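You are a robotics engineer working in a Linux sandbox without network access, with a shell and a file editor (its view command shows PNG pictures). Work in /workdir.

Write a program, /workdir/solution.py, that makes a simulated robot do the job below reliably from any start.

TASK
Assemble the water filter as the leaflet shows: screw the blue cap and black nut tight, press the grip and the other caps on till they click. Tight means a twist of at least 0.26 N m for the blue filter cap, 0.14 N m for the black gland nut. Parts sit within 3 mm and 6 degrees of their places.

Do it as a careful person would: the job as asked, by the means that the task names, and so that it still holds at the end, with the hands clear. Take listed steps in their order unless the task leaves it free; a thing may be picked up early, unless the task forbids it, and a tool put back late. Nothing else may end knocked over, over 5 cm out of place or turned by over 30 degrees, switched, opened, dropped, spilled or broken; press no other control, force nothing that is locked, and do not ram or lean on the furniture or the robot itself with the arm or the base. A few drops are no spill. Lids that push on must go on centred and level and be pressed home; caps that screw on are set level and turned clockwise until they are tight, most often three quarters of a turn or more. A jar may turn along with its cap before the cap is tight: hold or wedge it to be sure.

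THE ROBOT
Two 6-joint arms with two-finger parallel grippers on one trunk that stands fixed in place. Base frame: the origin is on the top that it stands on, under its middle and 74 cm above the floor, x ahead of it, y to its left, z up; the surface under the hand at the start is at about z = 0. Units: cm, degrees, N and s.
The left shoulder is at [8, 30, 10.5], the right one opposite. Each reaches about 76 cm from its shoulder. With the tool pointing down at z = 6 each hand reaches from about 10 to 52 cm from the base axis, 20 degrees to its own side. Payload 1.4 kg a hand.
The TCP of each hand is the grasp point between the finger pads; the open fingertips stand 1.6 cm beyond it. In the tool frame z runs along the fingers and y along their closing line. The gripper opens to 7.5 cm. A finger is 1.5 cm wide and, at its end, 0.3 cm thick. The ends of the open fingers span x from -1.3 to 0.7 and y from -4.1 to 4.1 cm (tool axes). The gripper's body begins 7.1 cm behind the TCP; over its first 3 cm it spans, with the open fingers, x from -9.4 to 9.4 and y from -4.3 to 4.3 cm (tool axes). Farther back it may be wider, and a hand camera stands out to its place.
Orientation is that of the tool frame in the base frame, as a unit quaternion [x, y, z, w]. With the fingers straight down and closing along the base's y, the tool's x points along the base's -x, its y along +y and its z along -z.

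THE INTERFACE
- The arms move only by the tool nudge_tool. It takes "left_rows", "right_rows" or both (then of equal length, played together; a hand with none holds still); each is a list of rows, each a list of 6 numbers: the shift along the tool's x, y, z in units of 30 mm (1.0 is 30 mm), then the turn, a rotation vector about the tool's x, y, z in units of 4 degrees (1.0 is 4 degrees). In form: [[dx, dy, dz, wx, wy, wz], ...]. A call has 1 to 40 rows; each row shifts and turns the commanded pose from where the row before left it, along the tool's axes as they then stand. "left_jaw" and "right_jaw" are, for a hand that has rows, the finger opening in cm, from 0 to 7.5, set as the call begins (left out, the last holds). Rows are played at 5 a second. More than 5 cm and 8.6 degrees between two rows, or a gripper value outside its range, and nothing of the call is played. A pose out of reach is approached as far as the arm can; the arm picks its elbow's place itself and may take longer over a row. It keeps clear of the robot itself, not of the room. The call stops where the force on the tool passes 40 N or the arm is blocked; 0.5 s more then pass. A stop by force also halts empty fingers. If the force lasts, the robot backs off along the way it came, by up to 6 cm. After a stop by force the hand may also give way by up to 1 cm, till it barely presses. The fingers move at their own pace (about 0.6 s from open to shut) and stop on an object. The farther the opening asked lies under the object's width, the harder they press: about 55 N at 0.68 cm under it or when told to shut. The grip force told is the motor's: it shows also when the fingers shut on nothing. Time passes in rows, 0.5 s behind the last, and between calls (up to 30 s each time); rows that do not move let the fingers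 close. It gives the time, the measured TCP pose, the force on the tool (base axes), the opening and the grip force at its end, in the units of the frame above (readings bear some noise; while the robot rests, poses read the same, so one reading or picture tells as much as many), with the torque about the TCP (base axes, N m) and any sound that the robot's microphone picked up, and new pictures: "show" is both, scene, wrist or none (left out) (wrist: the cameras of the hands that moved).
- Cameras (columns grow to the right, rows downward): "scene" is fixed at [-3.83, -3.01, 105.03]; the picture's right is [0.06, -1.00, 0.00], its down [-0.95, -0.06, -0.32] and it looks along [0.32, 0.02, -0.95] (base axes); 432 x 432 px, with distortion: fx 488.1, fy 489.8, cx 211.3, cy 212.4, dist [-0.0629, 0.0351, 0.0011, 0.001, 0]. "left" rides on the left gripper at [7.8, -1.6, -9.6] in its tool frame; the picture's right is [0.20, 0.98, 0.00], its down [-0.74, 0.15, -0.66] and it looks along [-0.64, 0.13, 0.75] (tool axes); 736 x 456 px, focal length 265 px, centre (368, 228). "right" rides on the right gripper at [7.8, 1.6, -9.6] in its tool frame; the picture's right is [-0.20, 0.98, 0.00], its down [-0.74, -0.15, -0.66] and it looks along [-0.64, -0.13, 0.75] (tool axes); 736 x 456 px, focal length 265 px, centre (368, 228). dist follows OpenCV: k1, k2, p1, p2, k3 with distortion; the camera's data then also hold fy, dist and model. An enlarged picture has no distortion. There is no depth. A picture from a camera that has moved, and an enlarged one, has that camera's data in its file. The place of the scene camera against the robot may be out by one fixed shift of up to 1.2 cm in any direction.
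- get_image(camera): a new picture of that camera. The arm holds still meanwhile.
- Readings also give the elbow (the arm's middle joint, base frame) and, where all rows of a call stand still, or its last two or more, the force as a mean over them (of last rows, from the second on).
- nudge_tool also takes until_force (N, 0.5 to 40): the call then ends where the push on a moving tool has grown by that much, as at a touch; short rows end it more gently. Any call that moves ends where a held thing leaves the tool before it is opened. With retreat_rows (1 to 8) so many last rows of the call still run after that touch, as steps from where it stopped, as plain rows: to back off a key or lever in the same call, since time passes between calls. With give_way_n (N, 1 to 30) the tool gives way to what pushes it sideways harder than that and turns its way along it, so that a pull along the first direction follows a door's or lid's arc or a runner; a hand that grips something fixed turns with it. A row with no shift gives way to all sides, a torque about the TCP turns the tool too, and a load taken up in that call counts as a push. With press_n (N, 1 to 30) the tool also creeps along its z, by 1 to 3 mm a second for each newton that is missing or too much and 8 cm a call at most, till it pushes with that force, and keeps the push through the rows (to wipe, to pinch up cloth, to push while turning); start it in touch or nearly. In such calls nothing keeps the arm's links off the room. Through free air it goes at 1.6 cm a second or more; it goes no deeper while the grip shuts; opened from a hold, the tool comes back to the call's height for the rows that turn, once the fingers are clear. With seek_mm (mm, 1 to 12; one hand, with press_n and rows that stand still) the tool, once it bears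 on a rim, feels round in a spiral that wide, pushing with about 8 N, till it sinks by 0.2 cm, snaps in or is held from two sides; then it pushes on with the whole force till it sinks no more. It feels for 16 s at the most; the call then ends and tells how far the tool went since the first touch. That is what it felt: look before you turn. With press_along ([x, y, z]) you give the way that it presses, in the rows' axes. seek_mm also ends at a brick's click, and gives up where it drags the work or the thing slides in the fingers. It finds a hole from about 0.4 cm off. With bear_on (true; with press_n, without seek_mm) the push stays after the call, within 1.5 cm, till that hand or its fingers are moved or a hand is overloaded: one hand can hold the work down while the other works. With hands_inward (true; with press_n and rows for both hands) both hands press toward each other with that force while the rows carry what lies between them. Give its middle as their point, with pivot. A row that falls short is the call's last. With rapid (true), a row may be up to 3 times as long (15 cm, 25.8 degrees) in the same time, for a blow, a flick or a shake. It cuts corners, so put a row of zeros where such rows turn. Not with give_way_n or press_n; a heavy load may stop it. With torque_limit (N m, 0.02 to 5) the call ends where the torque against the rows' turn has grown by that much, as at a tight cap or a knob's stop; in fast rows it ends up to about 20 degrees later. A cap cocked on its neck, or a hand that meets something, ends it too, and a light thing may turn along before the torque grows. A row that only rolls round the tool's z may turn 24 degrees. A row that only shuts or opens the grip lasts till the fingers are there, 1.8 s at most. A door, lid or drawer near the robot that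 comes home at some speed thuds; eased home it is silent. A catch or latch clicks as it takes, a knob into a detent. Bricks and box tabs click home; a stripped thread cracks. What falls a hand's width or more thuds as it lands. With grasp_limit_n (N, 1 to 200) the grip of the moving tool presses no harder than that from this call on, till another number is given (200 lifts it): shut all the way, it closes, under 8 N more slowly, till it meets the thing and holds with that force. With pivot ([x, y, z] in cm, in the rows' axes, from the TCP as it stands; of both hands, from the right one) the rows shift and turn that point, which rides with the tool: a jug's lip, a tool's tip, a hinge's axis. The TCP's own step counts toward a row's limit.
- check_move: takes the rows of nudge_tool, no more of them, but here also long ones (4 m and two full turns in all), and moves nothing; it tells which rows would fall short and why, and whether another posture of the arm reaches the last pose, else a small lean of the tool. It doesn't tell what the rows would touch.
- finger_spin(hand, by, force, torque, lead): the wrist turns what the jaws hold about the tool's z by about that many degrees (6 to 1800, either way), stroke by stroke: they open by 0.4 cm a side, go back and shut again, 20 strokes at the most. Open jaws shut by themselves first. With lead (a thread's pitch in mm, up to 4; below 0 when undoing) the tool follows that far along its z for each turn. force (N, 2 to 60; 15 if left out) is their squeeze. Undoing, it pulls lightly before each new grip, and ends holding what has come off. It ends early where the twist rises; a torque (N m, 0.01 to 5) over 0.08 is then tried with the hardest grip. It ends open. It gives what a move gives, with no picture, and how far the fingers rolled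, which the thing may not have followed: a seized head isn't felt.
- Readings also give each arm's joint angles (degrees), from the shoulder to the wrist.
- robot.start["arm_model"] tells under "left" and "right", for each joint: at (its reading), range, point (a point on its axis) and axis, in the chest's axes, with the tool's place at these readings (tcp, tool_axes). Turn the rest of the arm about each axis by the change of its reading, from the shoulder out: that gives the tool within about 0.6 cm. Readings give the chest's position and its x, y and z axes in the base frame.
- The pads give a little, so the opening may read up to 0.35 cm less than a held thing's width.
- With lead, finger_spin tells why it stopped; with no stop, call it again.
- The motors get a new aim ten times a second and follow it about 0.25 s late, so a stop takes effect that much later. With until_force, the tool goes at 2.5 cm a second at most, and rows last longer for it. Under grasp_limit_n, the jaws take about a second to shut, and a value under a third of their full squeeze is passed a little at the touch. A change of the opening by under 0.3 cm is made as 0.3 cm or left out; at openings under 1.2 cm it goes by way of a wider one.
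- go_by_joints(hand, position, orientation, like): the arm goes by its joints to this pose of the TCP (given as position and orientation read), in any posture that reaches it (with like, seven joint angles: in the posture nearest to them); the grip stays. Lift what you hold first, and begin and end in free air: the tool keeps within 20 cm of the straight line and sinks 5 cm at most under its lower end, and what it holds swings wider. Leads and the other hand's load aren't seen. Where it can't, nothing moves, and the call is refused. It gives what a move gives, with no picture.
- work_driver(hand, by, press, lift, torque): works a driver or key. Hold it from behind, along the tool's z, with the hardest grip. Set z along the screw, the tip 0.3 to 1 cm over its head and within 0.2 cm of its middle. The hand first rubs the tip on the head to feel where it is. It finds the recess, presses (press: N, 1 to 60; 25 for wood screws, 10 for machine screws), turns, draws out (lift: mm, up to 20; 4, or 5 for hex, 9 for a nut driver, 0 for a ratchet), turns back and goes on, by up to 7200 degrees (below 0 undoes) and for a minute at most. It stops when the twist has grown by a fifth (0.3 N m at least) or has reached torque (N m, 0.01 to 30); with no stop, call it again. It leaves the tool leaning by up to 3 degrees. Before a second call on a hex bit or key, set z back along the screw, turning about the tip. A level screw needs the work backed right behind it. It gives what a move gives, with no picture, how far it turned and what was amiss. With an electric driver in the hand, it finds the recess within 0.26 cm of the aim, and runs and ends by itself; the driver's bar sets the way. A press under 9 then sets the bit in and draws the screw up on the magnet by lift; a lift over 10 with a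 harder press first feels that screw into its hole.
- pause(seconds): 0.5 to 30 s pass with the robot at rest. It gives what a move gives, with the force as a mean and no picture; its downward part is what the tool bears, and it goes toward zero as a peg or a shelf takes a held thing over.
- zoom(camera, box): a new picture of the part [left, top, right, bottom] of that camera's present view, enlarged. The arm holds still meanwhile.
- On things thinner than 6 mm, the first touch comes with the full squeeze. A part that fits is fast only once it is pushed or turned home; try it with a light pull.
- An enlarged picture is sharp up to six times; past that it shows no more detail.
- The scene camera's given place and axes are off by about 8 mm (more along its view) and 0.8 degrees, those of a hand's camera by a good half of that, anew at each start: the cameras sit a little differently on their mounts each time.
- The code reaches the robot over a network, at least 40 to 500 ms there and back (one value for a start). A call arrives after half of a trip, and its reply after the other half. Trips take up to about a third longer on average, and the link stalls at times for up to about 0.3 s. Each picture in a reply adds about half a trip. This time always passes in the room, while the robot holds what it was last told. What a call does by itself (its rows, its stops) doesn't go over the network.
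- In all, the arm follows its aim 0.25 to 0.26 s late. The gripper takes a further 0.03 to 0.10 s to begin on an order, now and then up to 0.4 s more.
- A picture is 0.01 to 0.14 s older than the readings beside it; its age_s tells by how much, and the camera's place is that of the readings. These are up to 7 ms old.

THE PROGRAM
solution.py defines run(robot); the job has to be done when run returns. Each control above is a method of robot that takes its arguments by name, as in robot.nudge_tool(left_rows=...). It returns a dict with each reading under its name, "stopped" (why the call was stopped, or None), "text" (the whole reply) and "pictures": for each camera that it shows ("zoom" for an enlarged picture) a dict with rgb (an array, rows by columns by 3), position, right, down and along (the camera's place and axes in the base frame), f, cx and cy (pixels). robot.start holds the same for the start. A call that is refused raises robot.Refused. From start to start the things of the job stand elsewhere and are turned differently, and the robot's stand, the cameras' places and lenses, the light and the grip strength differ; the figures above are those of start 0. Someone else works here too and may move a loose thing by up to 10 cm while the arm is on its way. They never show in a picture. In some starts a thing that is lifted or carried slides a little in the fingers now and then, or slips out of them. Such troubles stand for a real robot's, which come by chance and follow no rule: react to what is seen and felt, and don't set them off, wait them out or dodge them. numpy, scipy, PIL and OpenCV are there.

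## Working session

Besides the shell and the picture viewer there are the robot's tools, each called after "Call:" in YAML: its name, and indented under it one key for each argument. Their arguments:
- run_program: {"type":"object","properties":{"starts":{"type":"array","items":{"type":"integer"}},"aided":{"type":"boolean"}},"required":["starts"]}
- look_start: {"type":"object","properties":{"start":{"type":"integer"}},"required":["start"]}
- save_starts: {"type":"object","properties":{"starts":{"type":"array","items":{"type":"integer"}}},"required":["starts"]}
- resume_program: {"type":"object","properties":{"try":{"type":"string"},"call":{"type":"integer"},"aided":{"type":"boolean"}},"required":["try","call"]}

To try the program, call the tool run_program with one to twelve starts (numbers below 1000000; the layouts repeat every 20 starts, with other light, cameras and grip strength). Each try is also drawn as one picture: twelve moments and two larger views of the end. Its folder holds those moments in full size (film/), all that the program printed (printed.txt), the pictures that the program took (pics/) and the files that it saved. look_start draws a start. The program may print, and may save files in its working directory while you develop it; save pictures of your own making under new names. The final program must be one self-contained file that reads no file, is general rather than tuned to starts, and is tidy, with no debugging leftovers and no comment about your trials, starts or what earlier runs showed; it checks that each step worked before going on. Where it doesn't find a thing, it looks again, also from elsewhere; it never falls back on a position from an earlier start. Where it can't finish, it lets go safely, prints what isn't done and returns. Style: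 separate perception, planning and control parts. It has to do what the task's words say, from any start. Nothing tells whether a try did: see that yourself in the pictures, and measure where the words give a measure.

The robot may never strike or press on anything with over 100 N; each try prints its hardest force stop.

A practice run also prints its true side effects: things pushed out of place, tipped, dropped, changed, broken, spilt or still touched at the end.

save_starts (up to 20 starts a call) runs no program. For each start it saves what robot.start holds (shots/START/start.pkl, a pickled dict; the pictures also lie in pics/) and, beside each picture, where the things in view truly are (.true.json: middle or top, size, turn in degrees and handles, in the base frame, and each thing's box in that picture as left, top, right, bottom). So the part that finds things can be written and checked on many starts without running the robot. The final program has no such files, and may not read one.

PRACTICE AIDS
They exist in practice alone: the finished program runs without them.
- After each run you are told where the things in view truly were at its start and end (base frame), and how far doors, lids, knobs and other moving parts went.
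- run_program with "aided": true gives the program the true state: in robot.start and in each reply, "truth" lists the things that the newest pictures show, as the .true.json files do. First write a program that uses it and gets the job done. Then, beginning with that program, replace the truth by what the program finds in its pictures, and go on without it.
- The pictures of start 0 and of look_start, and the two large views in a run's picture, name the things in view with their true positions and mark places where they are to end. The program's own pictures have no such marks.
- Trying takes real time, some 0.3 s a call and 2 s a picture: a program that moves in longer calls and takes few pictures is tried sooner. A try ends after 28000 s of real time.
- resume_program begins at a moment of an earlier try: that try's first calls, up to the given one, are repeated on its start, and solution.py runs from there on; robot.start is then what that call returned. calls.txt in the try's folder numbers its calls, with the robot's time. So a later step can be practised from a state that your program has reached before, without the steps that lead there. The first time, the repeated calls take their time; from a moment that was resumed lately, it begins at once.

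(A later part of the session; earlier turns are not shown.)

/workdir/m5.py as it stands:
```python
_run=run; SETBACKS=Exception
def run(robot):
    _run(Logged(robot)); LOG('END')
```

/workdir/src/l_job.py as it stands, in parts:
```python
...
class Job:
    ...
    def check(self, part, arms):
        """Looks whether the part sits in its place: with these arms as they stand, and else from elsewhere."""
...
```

Call:
run_program:
  starts: [203,206,207,210,215,217,200,201,205,211,216,61]

```text
start 203: the program ran to its end; ended at 605 s after 294 calls; force stops 0; side effects: none; picture: runs/023_start203/film.png
truly, at the start (base frame, cm): cream ceramic cartridge middle [51.4, -12.5, 4.3], turned 97.0 degrees; black carbon core middle [42.8, -27.0, 6.4], turned -90.0 degrees; mesh strainer middle [35.4, 32.7, 3.4], turned 48.0 degrees; steel valve ball middle [29.8, 15.0, 3.1], turned -90.0 degrees; pump piston middle [42.8, 16.0, 7.1], turned -90.0 degrees; blue filter cap middle [24.0, -29.9, 3.9], turned -35.0 degrees; orange dust cap middle [42.8, -39.8, 2.5], turned -22.0 degrees; yellow inlet cap middle [49.4, 32.8, 2.7], turned 64.0 degrees; black gland nut middle [23.4, 17.6, 0.9], turned 84.0 degrees; red palm grip middle [24.2, 29.7, 1.2], turned 88.0 degrees; filter pump body middle [33.8, -1.0, 6.3], turned -90.0 degrees; water filter board middle [36.8, -1.0, 1.8], turned -90.0 degrees; water filter leaflet middle [63.5, 0.3, 13.3], turned -93.0 degrees; green hiking shorts middle [22.9, -69.3, 3.3], its own corners (two of the hem, then the upper outer ends) [[18.1, -68.3, 0.1], [18.7, -80.0, 0.1], [29.6, -81.4, 0.5], [32.2, -66.5, 0.3]], the middle of its top edge [25.0, -76.9, 0.1], 19% lying open
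truly, at the end (base frame, cm): cream ceramic cartridge middle [33.8, -6.7, 7.9], turned -164.0 degrees; black carbon core middle [33.8, -6.8, 8.8], turned -30.0 degrees; red gasket middle [33.8, -6.8, 11.8], turned -27.0 degrees; mesh strainer middle [35.4, 32.7, 3.4], turned 48.0 degrees; steel valve ball middle [29.8, 15.0, 3.1], turned -90.0 degrees; pump piston middle [42.8, 16.0, 7.1], turned -90.0 degrees; blue filter cap middle [24.0, -29.9, 3.9], turned -35.0 degrees; orange dust cap middle [42.8, -39.8, 2.5], turned -22.0 degrees; yellow inlet cap middle [49.4, 32.8, 2.7], turned 64.0 degrees; black gland nut middle [23.4, 17.6, 0.9], turned 84.0 degrees; red palm grip middle [24.2, 29.7, 1.2], turned 88.0 degrees; filter pump body middle [33.8, -1.1, 6.3], turned -90.0 degrees; water filter board middle [36.8, -1.0, 1.8], turned -90.0 degrees; water filter leaflet middle [63.6, 0.3, 13.3], turned -93.0 degrees
truly, parts that move: door lever turns from 0 (shut) to 40 (open) degrees: -0 at the start, -0 to -0 on the way, -0 at the end
gasket: the gasket doesn't sit in its place
gasket: the gasket doesn't sit in its place
gasket: no hand can take the gasket as it seems to lie
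gasket: the gasket isn't seen anywhere on the table
gasket: no hand can take the gasket as it seems to lie
gasket: the gasket isn't seen anywhere on the table
Not done: gasket, blue cap, orange cap, strainer, yellow cap, valve ball, piston, black nut, red grip

start 206: the program ran to its end; ended at 415 s after 244 calls; force stops 0; side effects: none; picture: runs/023_start206/film.png
truly, at the start (base frame, cm): cream ceramic cartridge middle [50.2, -6.5, 4.6], turned 47.0 degrees; black carbon core middle [42.8, -37.0, 6.4], turned -90.0 degrees; red gasket middle [30.8, -28.0, 2.6], turned -90.0 degrees; mesh strainer middle [30.5, 30.4, 3.4], turned -125.0 degrees; steel valve ball middle [29.8, 5.0, 3.1], turned -90.0 degrees; pump piston middle [42.8, 6.0, 7.1], turned -90.0 degrees; blue filter cap middle [21.2, -22.2, 3.1], turned 114.0 degrees; orange dust cap middle [48.4, -44.6, 1.0], turned 77.0 degrees; yellow inlet cap middle [51.8, 17.7, 2.1], turned 53.0 degrees; black gland nut middle [24.9, 2.4, 1.7], turned -170.0 degrees; red palm grip middle [41.5, 28.9, 2.7], turned 138.0 degrees; filter pump body middle [33.8, -11.0, 6.3], turned -90.0 degrees; water filter board middle [36.8, -11.0, 1.8], turned -90.0 degrees; water filter leaflet middle [64.3, -11.0, 13.3], turned -90.0 degrees
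truly, at the end (base frame, cm): cream ceramic cartridge middle [33.8, -16.6, 7.9], turned 49.0 degrees; black carbon core middle [33.9, -16.6, 8.8], turned -59.0 degrees; red gasket middle [33.8, -16.6, 11.3], turned 11.0 degrees; mesh strainer middle [30.5, 30.4, 3.4], turned -125.0 degrees; steel valve ball middle [29.8, 5.0, 3.1], turned -90.0 degrees; pump piston middle [42.8, 6.0, 7.1], turned -90.0 degrees; blue filter cap middle [33.7, -16.6, 13.1], turned 34.0 degrees; orange dust cap middle [48.4, -44.6, 1.0], turned 77.0 degrees; black gland nut middle [24.8, 2.4, 1.7], turned -169.0 degrees; red palm grip middle [41.5, 28.9, 2.7], turned 138.0 degrees; filter pump body middle [33.8, -11.0, 6.3], turned -90.0 degrees; water filter board middle [36.8, -11.0, 1.8], turned -90.0 degrees; water filter leaflet middle [64.3, -11.0, 13.3], turned -90.0 degrees
gasket: the gasket doesn't sit in its place
orange cap: no hand can take the orange cap as it seems to lie
orange cap: no hand can take the orange cap as it seems to lie
orange cap: no hand can take the orange cap as it seems to lie
orange cap: no hand can take the orange cap as it seems to lie
orange cap: no hand can take the orange cap as it seems to lie
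Not done: orange cap, strainer, yellow cap, valve ball, piston, black nut, red grip

start 207: the program ran to its end; ended at 1075 s after 575 calls; force stops 0; side effects: none; picture: runs/023_start207/film.png
truly, at the start (base frame, cm): cream ceramic cartridge middle [42.5, 0.6, 6.1], turned 24.0 degrees; black carbon core middle [42.8, -27.0, 6.4], turned -90.0 degrees; red gasket middle [30.8, -18.0, 2.6], turned -90.0 degrees; mesh strainer middle [38.8, 42.2, 3.4], turned -23.0 degrees; pump piston middle [42.8, 16.0, 7.1], turned -90.0 degrees; blue filter cap middle [20.5, -21.8, 3.1], turned -9.0 degrees; orange dust cap middle [48.3, -29.2, 1.0], turned 178.0 degrees; yellow inlet cap middle [53.6, 34.6, 1.6], turned -85.0 degrees; black gland nut middle [31.8, 37.6, 2.4], turned 30.0 degrees; red palm grip middle [45.2, 41.4, 2.7], turned 136.0 degrees; filter pump body middle [33.8, -1.0, 6.3], turned -90.0 degrees; water filter board middle [36.8, -1.0, 1.8], turned -90.0 degrees; water filter leaflet middle [58.5, 1.5, 13.3], turned -90.0 degrees; green hiking shorts middle [22.9, -69.3, 3.3], its own corners (two of the hem, then the upper outer ends) [[18.1, -68.3, 0.1], [18.7, -80.0, 0.1], [29.6, -81.4, 0.5], [32.2, -66.5, 0.3]], the middle of its top edge [25.0, -76.9, 0.1], 19% lying open
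truly, at the end (base frame, cm): pump piston middle [33.8, 0.8, 10.4], turned 142.0 degrees; blue filter cap middle [33.8, -6.6, 13.1], turned -144.0 degrees; orange dust cap middle [33.8, -6.6, 15.7], turned -73.0 degrees; yellow inlet cap middle [33.9, 6.0, 7.4], turned -174.0 degrees; black gland nut middle [33.8, 0.8, 10.9], turned -20.0 degrees; red palm grip middle [33.8, 0.8, 16.0], turned 58.0 degrees; filter pump body middle [33.8, -1.0, 6.3], turned -90.0 degrees; water filter board middle [36.8, -1.0, 1.8], turned -90.0 degrees; water filter leaflet middle [58.5, 1.5, 13.3], turned -90.0 degrees
orange cap: the orange cap isn't seen where it was
red grip: the red grip isn't seen where it was
The water filter is assembled.

start 210: the program ran to its end; ended at 381 s after 162 calls; force stops 2, the hardest at 49 N; side effects: none; picture: runs/023_start210/film.png
truly, at the start (base frame, cm): cream ceramic cartridge middle [40.6, -10.3, 6.1], turned 2.0 degrees; black carbon core middle [37.8, -37.0, 6.4], turned -90.0 degrees; red gasket middle [25.8, -28.0, 2.6], turned -90.0 degrees; mesh strainer middle [29.3, 13.3, 3.4], turned -90.0 degrees; pump piston middle [37.8, 6.0, 7.1], turned -90.0 degrees; blue filter cap middle [18.5, -36.6, 3.8], turned -167.0 degrees; orange dust cap middle [47.3, -41.0, 1.0], turned -70.0 degrees; yellow inlet cap middle [22.3, 18.9, 3.6], turned -86.0 degrees; black gland nut middle [39.6, 32.2, 2.4], turned 68.0 degrees; red palm grip middle [41.4, 11.8, 2.7], turned -108.0 degrees; filter pump body middle [28.8, -11.0, 6.3], turned -90.0 degrees; water filter board middle [31.8, -11.0, 1.8], turned -90.0 degrees; water filter leaflet middle [55.7, -9.8, 13.3], turned -91.0 degrees
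truly, at the end (base frame, cm): cream ceramic cartridge middle [28.7, -16.6, 7.9], turned 25.0 degrees; black carbon core middle [28.7, -16.7, 8.8], turned -57.0 degrees; red gasket middle [28.6, -16.7, 11.3], turned -8.0 degrees; blue filter cap middle [12.7, -35.4, 2.7], turned -40.0 degrees; orange dust cap middle [47.3, -41.0, 1.0], turned -70.0 degrees; yellow inlet cap middle [22.3, 18.9, 3.6], turned -86.0 degrees; filter pump body middle [28.8, -11.0, 6.3], turned -90.0 degrees; water filter board middle [31.8, -11.0, 1.8], turned -90.0 degrees; water filter leaflet middle [55.7, -9.8, 13.3], turned -91.0 degrees
blue cap: the left arm was held up on its way: stopped in row 21 (left hand): the force on the tool passed its limit at 42 N (the readings are from after the stop) (hand on the other arm); the commanded pose is now the measured one
blue cap: the left arm was held up on its way: None
blue cap: the left arm finds no way
blue cap: the left arm was held up on its way: None
blue cap: the left arm was held up on its way: stopped in row 29 (left hand): the force on the tool passed its limit at 49 N (the readings are from after the stop) (hand on the other arm); the commanded pose is now the measured one
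blue cap: the left arm was held up on its way: None
blue cap: the left arm was held up on its way: None
blue cap: the left arm was held up on its way: None
blue cap: the left arm was held up on its way: None
blue cap: the left arm was held up on its way: None
blue cap: the right arm was held up on its way: None
blue cap: the right arm was held up on its way: None
blue cap: the right arm was held up on its way: None
blue cap: the right arm was held up on its way: None
blue cap: the right arm was held up on its way: None
blue cap: the right arm was held up on its way: None
blue cap: the right arm was held up on its way: None
Not done: blue cap, orange cap, strainer, yellow cap, valve ball, piston, black nut, red grip

start 215: the program ran to its end; ended at 822 s after 451 calls; force stops 0; side effects: none; picture: runs/023_start215/film.png
truly, at the start (base frame, cm): cream ceramic cartridge middle [40.3, -24.3, 6.1], turned -73.0 degrees; black carbon core middle [42.8, -37.0, 6.4], turned -90.0 degrees; red gasket middle [30.8, -28.0, 2.6], turned -90.0 degrees; mesh strainer middle [28.7, 31.3, 3.4], turned -120.0 degrees; pump piston middle [42.8, 6.0, 7.1], turned -90.0 degrees; blue filter cap middle [16.5, -41.9, 2.7], turned 48.0 degrees; orange dust cap middle [34.6, -35.1, 2.5], turned -101.0 degrees; yellow inlet cap middle [34.1, 27.2, 3.6], turned -26.0 degrees; black gland nut middle [52.3, 13.9, 0.9], turned -23.0 degrees; red palm grip middle [44.2, 31.3, 2.7], turned -148.0 degrees; filter pump body middle [33.8, -11.0, 6.3], turned -90.0 degrees; water filter board middle [36.8, -11.0, 1.8], turned -90.0 degrees; water filter leaflet middle [62.7, -12.6, 13.3], turned -85.0 degrees
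truly, at the end (base frame, cm): pump piston middle [33.9, -9.3, 10.4], turned -129.0 degrees; blue filter cap middle [33.9, -16.6, 13.1], turned -74.0 degrees; orange dust cap middle [33.9, -16.6, 15.7], turned -22.0 degrees; yellow inlet cap middle [33.9, -4.0, 7.4], turned -156.0 degrees; black gland nut middle [52.3, 13.9, 0.9], turned -23.0 degrees; red palm grip middle [44.2, 31.3, 2.7], turned -148.0 degrees; filter pump body middle [33.9, -11.0, 6.3], turned -90.0 degrees; water filter board middle [36.8, -11.0, 1.8], turned -90.0 degrees; water filter leaflet middle [62.7, -12.6, 13.3], turned -85.0 degrees
black nut: the black nut isn't seen where it was
black nut: the black nut isn't seen where it was
black nut: the black nut isn't seen where it was
black nut: the black nut isn't seen where it was
black nut: the black nut isn't seen where it was
Not done: black nut, red grip

start 217: the program ran to its end; ended at 840 s after 552 calls; force stops 0; side effects: none; picture: runs/023_start217/film.png
truly, at the start (base frame, cm): cream ceramic cartridge middle [50.7, -16.2, 4.6], turned -132.0 degrees; black carbon core middle [42.8, -37.0, 6.4], turned -90.0 degrees; red gasket middle [30.8, -28.0, 2.6], turned -90.0 degrees; mesh strainer middle [50.7, 25.6, 1.9], turned -11.0 degrees; steel valve ball middle [29.8, 5.0, 3.1], turned -90.0 degrees; pump piston middle [42.8, 6.0, 7.1], turned -90.0 degrees; blue filter cap middle [24.4, -39.5, 4.0], turned 86.0 degrees; orange dust cap middle [25.0, -45.6, 1.0], turned 14.0 degrees; yellow inlet cap middle [22.0, 11.5, 2.1], turned 54.0 degrees; black gland nut middle [32.3, 20.7, 2.4], turned 108.0 degrees; red palm grip middle [43.7, 32.3, 2.7], turned 25.0 degrees; green hiking shorts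 middle [22.9, -79.3, 3.3], its own corners (two of the hem, then the upper outer ends) [[18.1, -78.3, 0.1], [18.7, -90.0, 0.1], [29.6, -91.4, 0.5], [32.2, -76.5, 0.3]], the middle of its top edge [25.0, -86.9, 0.1], 19% lying open; filter pump body middle [33.8, -11.0, 6.3], turned -90.0 degrees; water filter board middle [36.8, -11.0, 1.8], turned -90.0 degrees
truly, at the end (base frame, cm): pump piston middle [33.8, -9.3, 10.4], turned 161.0 degrees; blue filter cap middle [33.8, -16.7, 13.1], turned -113.0 degrees; orange dust cap middle [33.8, -16.7, 15.7], turned 13.0 degrees; yellow inlet cap middle [33.9, -4.1, 7.4], turned 54.0 degrees; black gland nut middle [33.9, -9.3, 10.9], turned 147.0 degrees; red palm grip middle [33.8, -9.3, 16.0], turned -96.0 degrees; filter pump body middle [33.9, -11.1, 6.3], turned -90.0 degrees; water filter board middle [36.8, -11.0, 1.8], turned -90.0 degrees; water filter leaflet middle [61.4, -16.6, 13.3], turned -89.0 degrees
gasket: the gasket doesn't sit in its place
gasket: the gasket doesn't sit in its place
The water filter is assembled.

start 200: the program ran to its end; ended at 962 s after 584 calls; force stops 0; side effects: none; picture: runs/023_start200/film.png
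truly, at the start (base frame, cm): cream ceramic cartridge middle [49.4, -0.1, 4.6], turned -33.0 degrees; black carbon core middle [42.8, -32.0, 6.4], turned -90.0 degrees; red gasket middle [30.8, -23.0, 2.6], turned -90.0 degrees; mesh strainer middle [22.3, 26.1, 1.9], turned 99.0 degrees; steel valve ball middle [29.8, 10.0, 3.1], turned -90.0 degrees; pump piston middle [42.8, 11.0, 7.1], turned -90.0 degrees; blue filter cap middle [22.6, -22.1, 3.1], turned -160.0 degrees; orange dust cap middle [52.7, -30.5, 1.0], turned 100.0 degrees; yellow inlet cap middle [40.1, 34.0, 3.6], turned -39.0 degrees; black gland nut middle [50.8, 31.3, 0.9], turned -83.0 degrees; red palm grip middle [48.6, 20.2, 2.0], turned -18.0 degrees; filter pump body middle [33.8, -6.0, 6.3], turned -90.0 degrees; water filter board middle [36.8, -6.0, 1.8], turned -90.0 degrees; water filter leaflet middle [63.6, -6.2, 13.3], turned -89.0 degrees
truly, at the end (base frame, cm): pump piston middle [33.9, -4.2, 10.4], turned 96.0 degrees; blue filter cap middle [33.9, -11.6, 13.1], turned -95.0 degrees; orange dust cap middle [33.9, -11.6, 15.7], turned 131.0 degrees; yellow inlet cap middle [33.9, 1.0, 7.4], turned 172.0 degrees; black gland nut middle [33.9, -4.2, 10.9], turned -112.0 degrees; red palm grip middle [33.9, -4.1, 16.0], turned 14.0 degrees; filter pump body middle [33.9, -6.0, 6.3], turned -90.0 degrees; water filter board middle [36.8, -6.0, 1.8], turned -90.0 degrees; water filter leaflet middle [63.6, -6.2, 13.3], turned -89.0 degrees
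red grip: the red grip won't line up
The water filter is assembled.

start 201: the program ran to its end; ended at 839 s after 508 calls; force stops 0; side effects: none; picture: runs/023_start201/film.png
truly, at the start (base frame, cm): cream ceramic cartridge middle [38.4, -14.5, 6.1], turned -30.0 degrees; black carbon core middle [42.8, -27.0, 6.4], turned -90.0 degrees; red gasket middle [30.8, -18.0, 2.6], turned -90.0 degrees; mesh strainer middle [23.0, 13.2, 1.9], turned 7.0 degrees; pump piston middle [42.8, 16.0, 7.1], turned -90.0 degrees; blue filter cap middle [20.8, -18.7, 3.1], turned 159.0 degrees; orange dust cap middle [46.8, -32.9, 2.5], turned 134.0 degrees; yellow inlet cap middle [28.6, 35.2, 3.6], turned 121.0 degrees; black gland nut middle [27.0, 27.8, 2.4], turned 47.0 degrees; red palm grip middle [46.2, 23.9, 2.7], turned -68.0 degrees; filter pump body middle [33.8, -1.0, 6.3], turned -90.0 degrees; water filter leaflet middle [60.6, -7.3, 13.3], turned -87.0 degrees; water filter board middle [36.8, -1.0, 1.8], turned -90.0 degrees; green hiking shorts middle [22.9, -69.3, 3.3], its own corners (two of the hem, then the upper outer ends) [[18.1, -68.3, 0.1], [18.7, -80.0, 0.1], [29.6, -81.4, 0.5], [32.2, -66.5, 0.3]], the middle of its top edge [25.0, -76.9, 0.1], 19% lying open
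truly, at the end (base frame, cm): pump piston middle [33.8, 0.8, 10.4], turned 144.0 degrees; blue filter cap middle [33.8, -6.6, 13.1], turned 69.0 degrees; orange dust cap middle [33.8, -6.6, 15.7], turned -176.0 degrees; yellow inlet cap middle [33.9, 6.0, 7.4], turned 119.0 degrees; black gland nut middle [33.8, 0.8, 10.9], turned 92.0 degrees; red palm grip middle [33.8, 0.8, 16.0], turned -77.0 degrees; filter pump body middle [33.8, -1.0, 6.3], turned -90.0 degrees; water filter board middle [36.8, -1.0, 1.8], turned -90.0 degrees; water filter leaflet middle [60.6, -7.3, 13.3], turned -87.0 degrees
blue cap: the blue cap isn't seen where it was
The water filter is assembled.

start 205: the program ran to its end; ended at 876 s after 513 calls; force stops 0; side effects: none; picture: runs/023_start205/film.png
truly, at the start (base frame, cm): cream ceramic cartridge middle [46.4, -7.2, 6.1], turned 119.0 degrees; black carbon core middle [42.8, -42.0, 6.4], turned -90.0 degrees; red gasket middle [30.8, -33.0, 2.6], turned -90.0 degrees; mesh strainer middle [29.7, -3.4, 3.4], turned -162.0 degrees; steel valve ball middle [29.8, 0.0, 3.1], turned -90.0 degrees; pump piston middle [42.8, 1.0, 7.1], turned -90.0 degrees; blue filter cap middle [22.4, -22.2, 3.1], turned 30.0 degrees; orange dust cap middle [32.2, -57.2, 2.5], turned -136.0 degrees; yellow inlet cap middle [22.7, 1.7, 2.1], turned -17.0 degrees; black gland nut middle [46.4, 24.6, 2.4], turned -7.0 degrees; red palm grip middle [52.4, 10.4, 1.2], turned 160.0 degrees; filter pump body middle [33.8, -16.0, 6.3], turned -90.0 degrees; water filter board middle [36.8, -16.0, 1.8], turned -90.0 degrees; water filter leaflet middle [63.9, -15.8, 13.3], turned -93.0 degrees
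truly, at the end (base frame, cm): pump piston middle [33.8, -14.1, 10.4], turned 123.0 degrees; blue filter cap middle [33.8, -21.6, 13.1], turned 66.0 degrees; orange dust cap middle [33.8, -21.6, 15.7], turned -48.0 degrees; yellow inlet cap middle [33.8, -9.0, 7.4], turned -117.0 degrees; black gland nut middle [33.8, -14.2, 10.9], turned 17.0 degrees; red palm grip middle [33.8, -14.1, 16.0], turned 39.0 degrees; filter pump body middle [33.8, -16.0, 6.3], turned -90.0 degrees; water filter board middle [36.8, -16.0, 1.8], turned -90.0 degrees; water filter leaflet middle [63.9, -15.8, 13.3], turned -93.0 degrees
red grip: the red grip isn't seen where it was
The water filter is assembled.

start 211: the program ran to its end; ended at 771 s after 489 calls; force stops 0; side effects: none; picture: runs/023_start211/film.png
truly, at the start (base frame, cm): cream ceramic cartridge middle [43.7, 1.7, 6.1], turned -20.0 degrees; black carbon core middle [42.8, -32.0, 6.4], turned -90.0 degrees; red gasket middle [30.8, -23.0, 2.6], turned -90.0 degrees; mesh strainer middle [22.0, 2.6, 1.9], turned 49.0 degrees; steel valve ball middle [29.8, 10.0, 3.1], turned -90.0 degrees; pump piston middle [42.8, 11.0, 7.1], turned -90.0 degrees; blue filter cap middle [24.2, -10.9, 4.0], turned -63.0 degrees; orange dust cap middle [48.5, -29.5, 1.0], turned -105.0 degrees; yellow inlet cap middle [31.7, 44.4, 1.6], turned -138.0 degrees; black gland nut middle [45.2, 32.0, 2.4], turned 136.0 degrees; red palm grip middle [45.7, 17.5, 2.7], turned -152.0 degrees; filter pump body middle [33.8, -6.0, 6.3], turned -90.0 degrees; water filter board middle [36.8, -6.0, 1.8], turned -90.0 degrees; water filter leaflet middle [62.8, 1.7, 13.3], turned -96.0 degrees
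truly, at the end (base frame, cm): pump piston middle [35.8, -4.2, 10.7], turned -134.0 degrees; blue filter cap middle [35.8, -11.5, 13.4], turned -171.0 degrees; orange dust cap middle [36.2, -11.5, 15.9], turned -75.0 degrees; yellow inlet cap middle [34.7, 1.1, 7.8], turned -65.0 degrees; black gland nut middle [27.2, -5.0, 2.4], turned 89.0 degrees; red palm grip middle [45.7, 17.5, 2.7], turned -152.0 degrees; filter pump body middle [34.5, -5.9, 6.7], turned -90.0 degrees; water filter board middle [36.8, -6.0, 1.8], turned -90.0 degrees; water filter leaflet middle [62.8, 1.7, 13.3], turned -96.0 degrees
truly, parts that move: door lever turns from 0 (shut) to 40 (open) degrees: -0 at the start, -0 to -0 on the way, -0 at the end
black nut: the black nut doesn't sit in its place
black nut: the black nut isn't seen where it was
black nut: the black nut isn't seen where it was
black nut: the black nut isn't seen where it was
black nut: the black nut isn't seen where it was
Not done: black nut, red grip

start 216: the program ran to its end; ended at 789 s after 524 calls; force stops 0; side effects: none; picture: runs/023_start216/film.png
truly, at the start (base frame, cm): cream ceramic cartridge middle [38.4, -26.6, 6.1], turned 177.0 degrees; black carbon core middle [42.8, -37.0, 6.4], turned -90.0 degrees; red gasket middle [30.8, -28.0, 2.6], turned -90.0 degrees; mesh strainer middle [41.2, 29.3, 3.4], turned 41.0 degrees; pump piston middle [42.8, 6.0, 7.1], turned -90.0 degrees; blue filter cap middle [27.8, -36.2, 4.6], turned -90.0 degrees; orange dust cap middle [29.7, -51.3, 2.5], turned 57.0 degrees; yellow inlet cap middle [49.3, 12.0, 2.1], turned -162.0 degrees; black gland nut middle [24.8, 5.3, 1.7], turned 17.0 degrees; red palm grip middle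 [25.1, 23.7, 2.0], turned -154.0 degrees; filter pump body middle [33.8, -11.0, 6.3], turned -90.0 degrees; water filter board middle [36.8, -11.0, 1.8], turned -90.0 degrees; water filter leaflet middle [63.0, -14.0, 13.3], turned -87.0 degrees
truly, at the end (base frame, cm): pump piston middle [33.9, -9.2, 10.4], turned -164.0 degrees; blue filter cap middle [33.8, -16.5, 13.1], turned -69.0 degrees; orange dust cap middle [33.8, -16.5, 15.7], turned 146.0 degrees; yellow inlet cap middle [33.8, -3.9, 7.4], turned 125.0 degrees; black gland nut middle [33.8, -9.1, 10.9], turned -104.0 degrees; red palm grip middle [25.0, 23.7, 2.0], turned -155.0 degrees; filter pump body middle [33.8, -10.9, 6.3], turned -90.0 degrees; water filter board middle [36.8, -11.0, 1.8], turned -90.0 degrees; water filter leaflet middle [63.0, -14.0, 13.3], turned -87.0 degrees
truly, parts that move: door lever turns from 0 (shut) to 40 (open) degrees: -0 at the start, -0 to -0 on the way, -0 at the end
red grip: the right arm was held up on its way: None
red grip: the right arm was held up on its way: None
red grip: the fingers missed the red grip
red grip: the right arm was held up on its way: None
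red grip: the right arm was held up on its way: None
red grip: the right arm was held up on its way: None
red grip: the right arm was held up on its way: None
red grip: the right arm was held up on its way: None
red grip: the right arm was held up on its way: None
red grip: the right arm was held up on its way: None
red grip: the right arm was held up on its way: None
red grip: the right arm was held up on its way: None
red grip: the right arm was held up on its way: None
red grip: the right arm was held up on its way: None
red grip: the right arm was held up on its way: None
red grip: the right arm was held up on its way: None
red grip: the right arm was held up on its way: None
Not done: red grip

start 61: the program ran to its end; ended at 1028 s after 541 calls; force stops 0; side effects: none; picture: runs/023_start61/film.png
truly, at the start (base frame, cm): cream ceramic cartridge middle [38.4, -14.5, 6.1], turned -30.0 degrees; black carbon core middle [42.8, -27.0, 6.4], turned -90.0 degrees; red gasket middle [30.8, -18.0, 2.6], turned -90.0 degrees; mesh strainer middle [23.0, 13.2, 1.9], turned 7.0 degrees; pump piston middle [42.8, 16.0, 7.1], turned -90.0 degrees; blue filter cap middle [20.8, -18.7, 3.1], turned 159.0 degrees; orange dust cap middle [46.8, -32.9, 2.5], turned 134.0 degrees; yellow inlet cap middle [28.6, 35.2, 3.6], turned 121.0 degrees; black gland nut middle [27.0, 27.8, 2.4], turned 47.0 degrees; red palm grip middle [46.2, 23.9, 2.7], turned -68.0 degrees; filter pump body middle [33.8, -1.0, 6.3], turned -90.0 degrees; water filter leaflet middle [60.6, -7.3, 13.3], turned -87.0 degrees; water filter board middle [36.8, -1.0, 1.8], turned -90.0 degrees; green hiking shorts middle [22.9, -69.3, 3.3], its own corners (two of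 the hem, then the upper outer ends) [[18.1, -68.3, 0.1], [18.7, -80.0, 0.1], [29.6, -81.4, 0.5], [32.2, -66.5, 0.3]], the middle of its top edge [25.0, -76.9, 0.1], 19% lying open
truly, at the end (base frame, cm): pump piston middle [33.9, 0.8, 10.4], turned 141.0 degrees; blue filter cap middle [33.8, -6.6, 13.1], turned -120.0 degrees; orange dust cap middle [33.8, -6.6, 15.7], turned -177.0 degrees; yellow inlet cap middle [33.9, 6.0, 7.4], turned 100.0 degrees; black gland nut middle [33.8, 0.8, 10.9], turned 96.0 degrees; red palm grip middle [33.9, 0.8, 16.0], turned 163.0 degrees; filter pump body middle [33.8, -1.0, 6.3], turned -90.0 degrees; water filter board middle [36.8, -1.0, 1.8], turned -90.0 degrees; water filter leaflet middle [60.6, -7.3, 13.3], turned -87.0 degrees
gasket: the gasket doesn't sit in its place
The water filter is assembled.
```

```bash
cd /workdir; cp -r src bak/src_023
for r in runs/023*; do echo $r $(tail -1 $r/dbg.txt | cut -c1-30) $(grep -c BUG $r/dbg.txt) $(grep -m1 "SAVE cart" $r/dbg.txt); done; du -sh runs; df -h . | tail -1; grep -nE "PLAN|TROUBLE|SAVE|  !|FOUND" runs/023_start210/dbg.txt | tail -42 | cut -c1-200 | head -30
```

```text
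runs/023_start200 [584 962s 64m] END 0 [34 42s 3m] SAVE cartridge
runs/023_start201 [508 839s 61m] END 0 [42 54s 4m] SAVE cartridge
runs/023_start203 [294 604s 32m] END 0 [25 24s 3m] SAVE cartridge
runs/023_start205 [513 876s 62m] END 0 [36 48s 3m] SAVE cartridge
runs/023_start206 [244 415s 30m] END 0 [38 47s 4m] SAVE cartridge
runs/023_start207 [575 1074s 70m] END 0 [42 65s 5m] SAVE cartridge
runs/023_start210 [162 381s 23m] END 0 [25 18s 3m] SAVE cartridge
runs/023_start211 [489 771s 52m] END 0 [41 46s 4m] SAVE cartridge
runs/023_start215 [451 822s 55m] END 0 [60 95s 7m] SAVE cartridge
runs/023_start216 [524 789s 55m] END 0 [41 47s 4m] SAVE cartridge
runs/023_start217 [552 840s 60m] END 0 [46 56s 5m] SAVE cartridge
runs/023_start61 [541 1028s 68m] END 0 [58 103s 7m] SAVE cartridge
3.0G	runs
/dev/vda        252G  4.6G   77G   6% /
83:[60 78s 6m] SAVE carbon core
84:[60 78s 6m] PLAN carbon core right 25.0 4.46
122:[94 123s 10m] SAVE gasket
123:[94 123s 10m] PLAN gasket right 10.0 2.92
160:[126 177s 14m] SAVE blue cap
161:[126 177s 14m] PLAN blue cap right -10.0 2.79
166:[131 190s 14m] PLAN blue cap left -110.0 1.26
167:[133 209s 15m]   ! nudge_tool {'stopped': 'stopped in row 21 (left hand): the force on the tool passed its limit at 42 N (the readings are from after the', 'stopped in row 21 (left hand)': 'the fo
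168:[133 209s 15m] TROUBLE the left arm was held up on its way: stopped in row 21 (left hand): the force on the tool passed its limit at 42 N (the readings are from after the stop) (hand on the other 
169:[135 211s 16m] PLAN blue cap left 125.0 -0.05
170:[137 226s 16m] TROUBLE the left arm was held up on its way: None
171:[137 226s 16m] PLAN blue cap left -110.0 -0.74
172:[139 237s 17m] TROUBLE the left arm finds no way
173:[139 237s 17m] PLAN blue cap left 125.0 -2.05
174:[141 246s 17m] TROUBLE the left arm was held up on its way: None
175:[141 246s 17m] PLAN blue cap left -110.0 -2.74
176:[142 259s 18m]   ! nudge_tool {'stopped': 'stopped in row 29 (left hand): the force on the tool passed its limit at 49 N (the readings are from after the', 'stopped in row 29 (left hand)': 'the fo
177:[142 259s 18m] TROUBLE the left arm was held up on its way: stopped in row 29 (left hand): the force on the tool passed its limit at 49 N (the readings are from after the stop) (hand on the other 
178:[145 262s 18m] PLAN blue cap left 125.0 -4.05
179:[147 275s 19m] TROUBLE the left arm was held up on its way: None
180:[147 275s 19m] PLAN blue cap left -110.0 -4.74
181:[148 286s 19m] TROUBLE the left arm was held up on its way: None
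182:[148 286s 19m] PLAN blue cap left 125.0 -6.05
183:[149 298s 20m] TROUBLE the left arm was held up on its way: None
184:[149 298s 20m] PLAN blue cap left -110.0 -6.74
185:[151 311s 20m] TROUBLE the left arm was held up on its way: None
186:[151 311s 20m] PLAN blue cap left 125.0 -8.05
187:[153 323s 21m] TROUBLE the left arm was held up on its way: None
188:[153 323s 21m] PLAN blue cap left -110.0 -8.74
189:[154 331s 21m] TROUBLE the right arm was held up on its way: None
```

```bash
cd /workdir; ls; wc -l src/*
```

```text
ba.py
bak
build.py
cams1.pkl
cams2.pkl
chk.py
dev.py
devhook.py
ed.py
fitbody.py
fitfing.py
fitparts.py
fitrail.py
gen1.py
gen2.py
kin.py
l8.py
m1.py
m2.py
m3.py
m4.py
m5.py
m_collect.py
mont.py
pics
runs
sc.py
shots
solution.py
src
start0
sv.py
t1.py
t10.py
t11.py
t12.py
t13.py
t14.py
t15.py
t16.py
t17.py
t18.py
t19.py
t2.py
t20.py
t21.py
t22.py
t3.py
t4.py
t5.py
t6.py
t7.py
t8.py
t9.py
tr.py
v
   257 src/a_geom.py
   175 src/b_shapes.py
   265 src/c_vision.py
   197 src/d_arm.py
   176 src/e_motion.py
    33 src/f_look.py
   214 src/g_grasp.py
   190 src/g_spot.py
   193 src/h_eyes.py
    88 src/i_moves.py
   128 src/j_find.py
   278 src/k_skills.py
   160 src/l_job.py
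  2354 total
```

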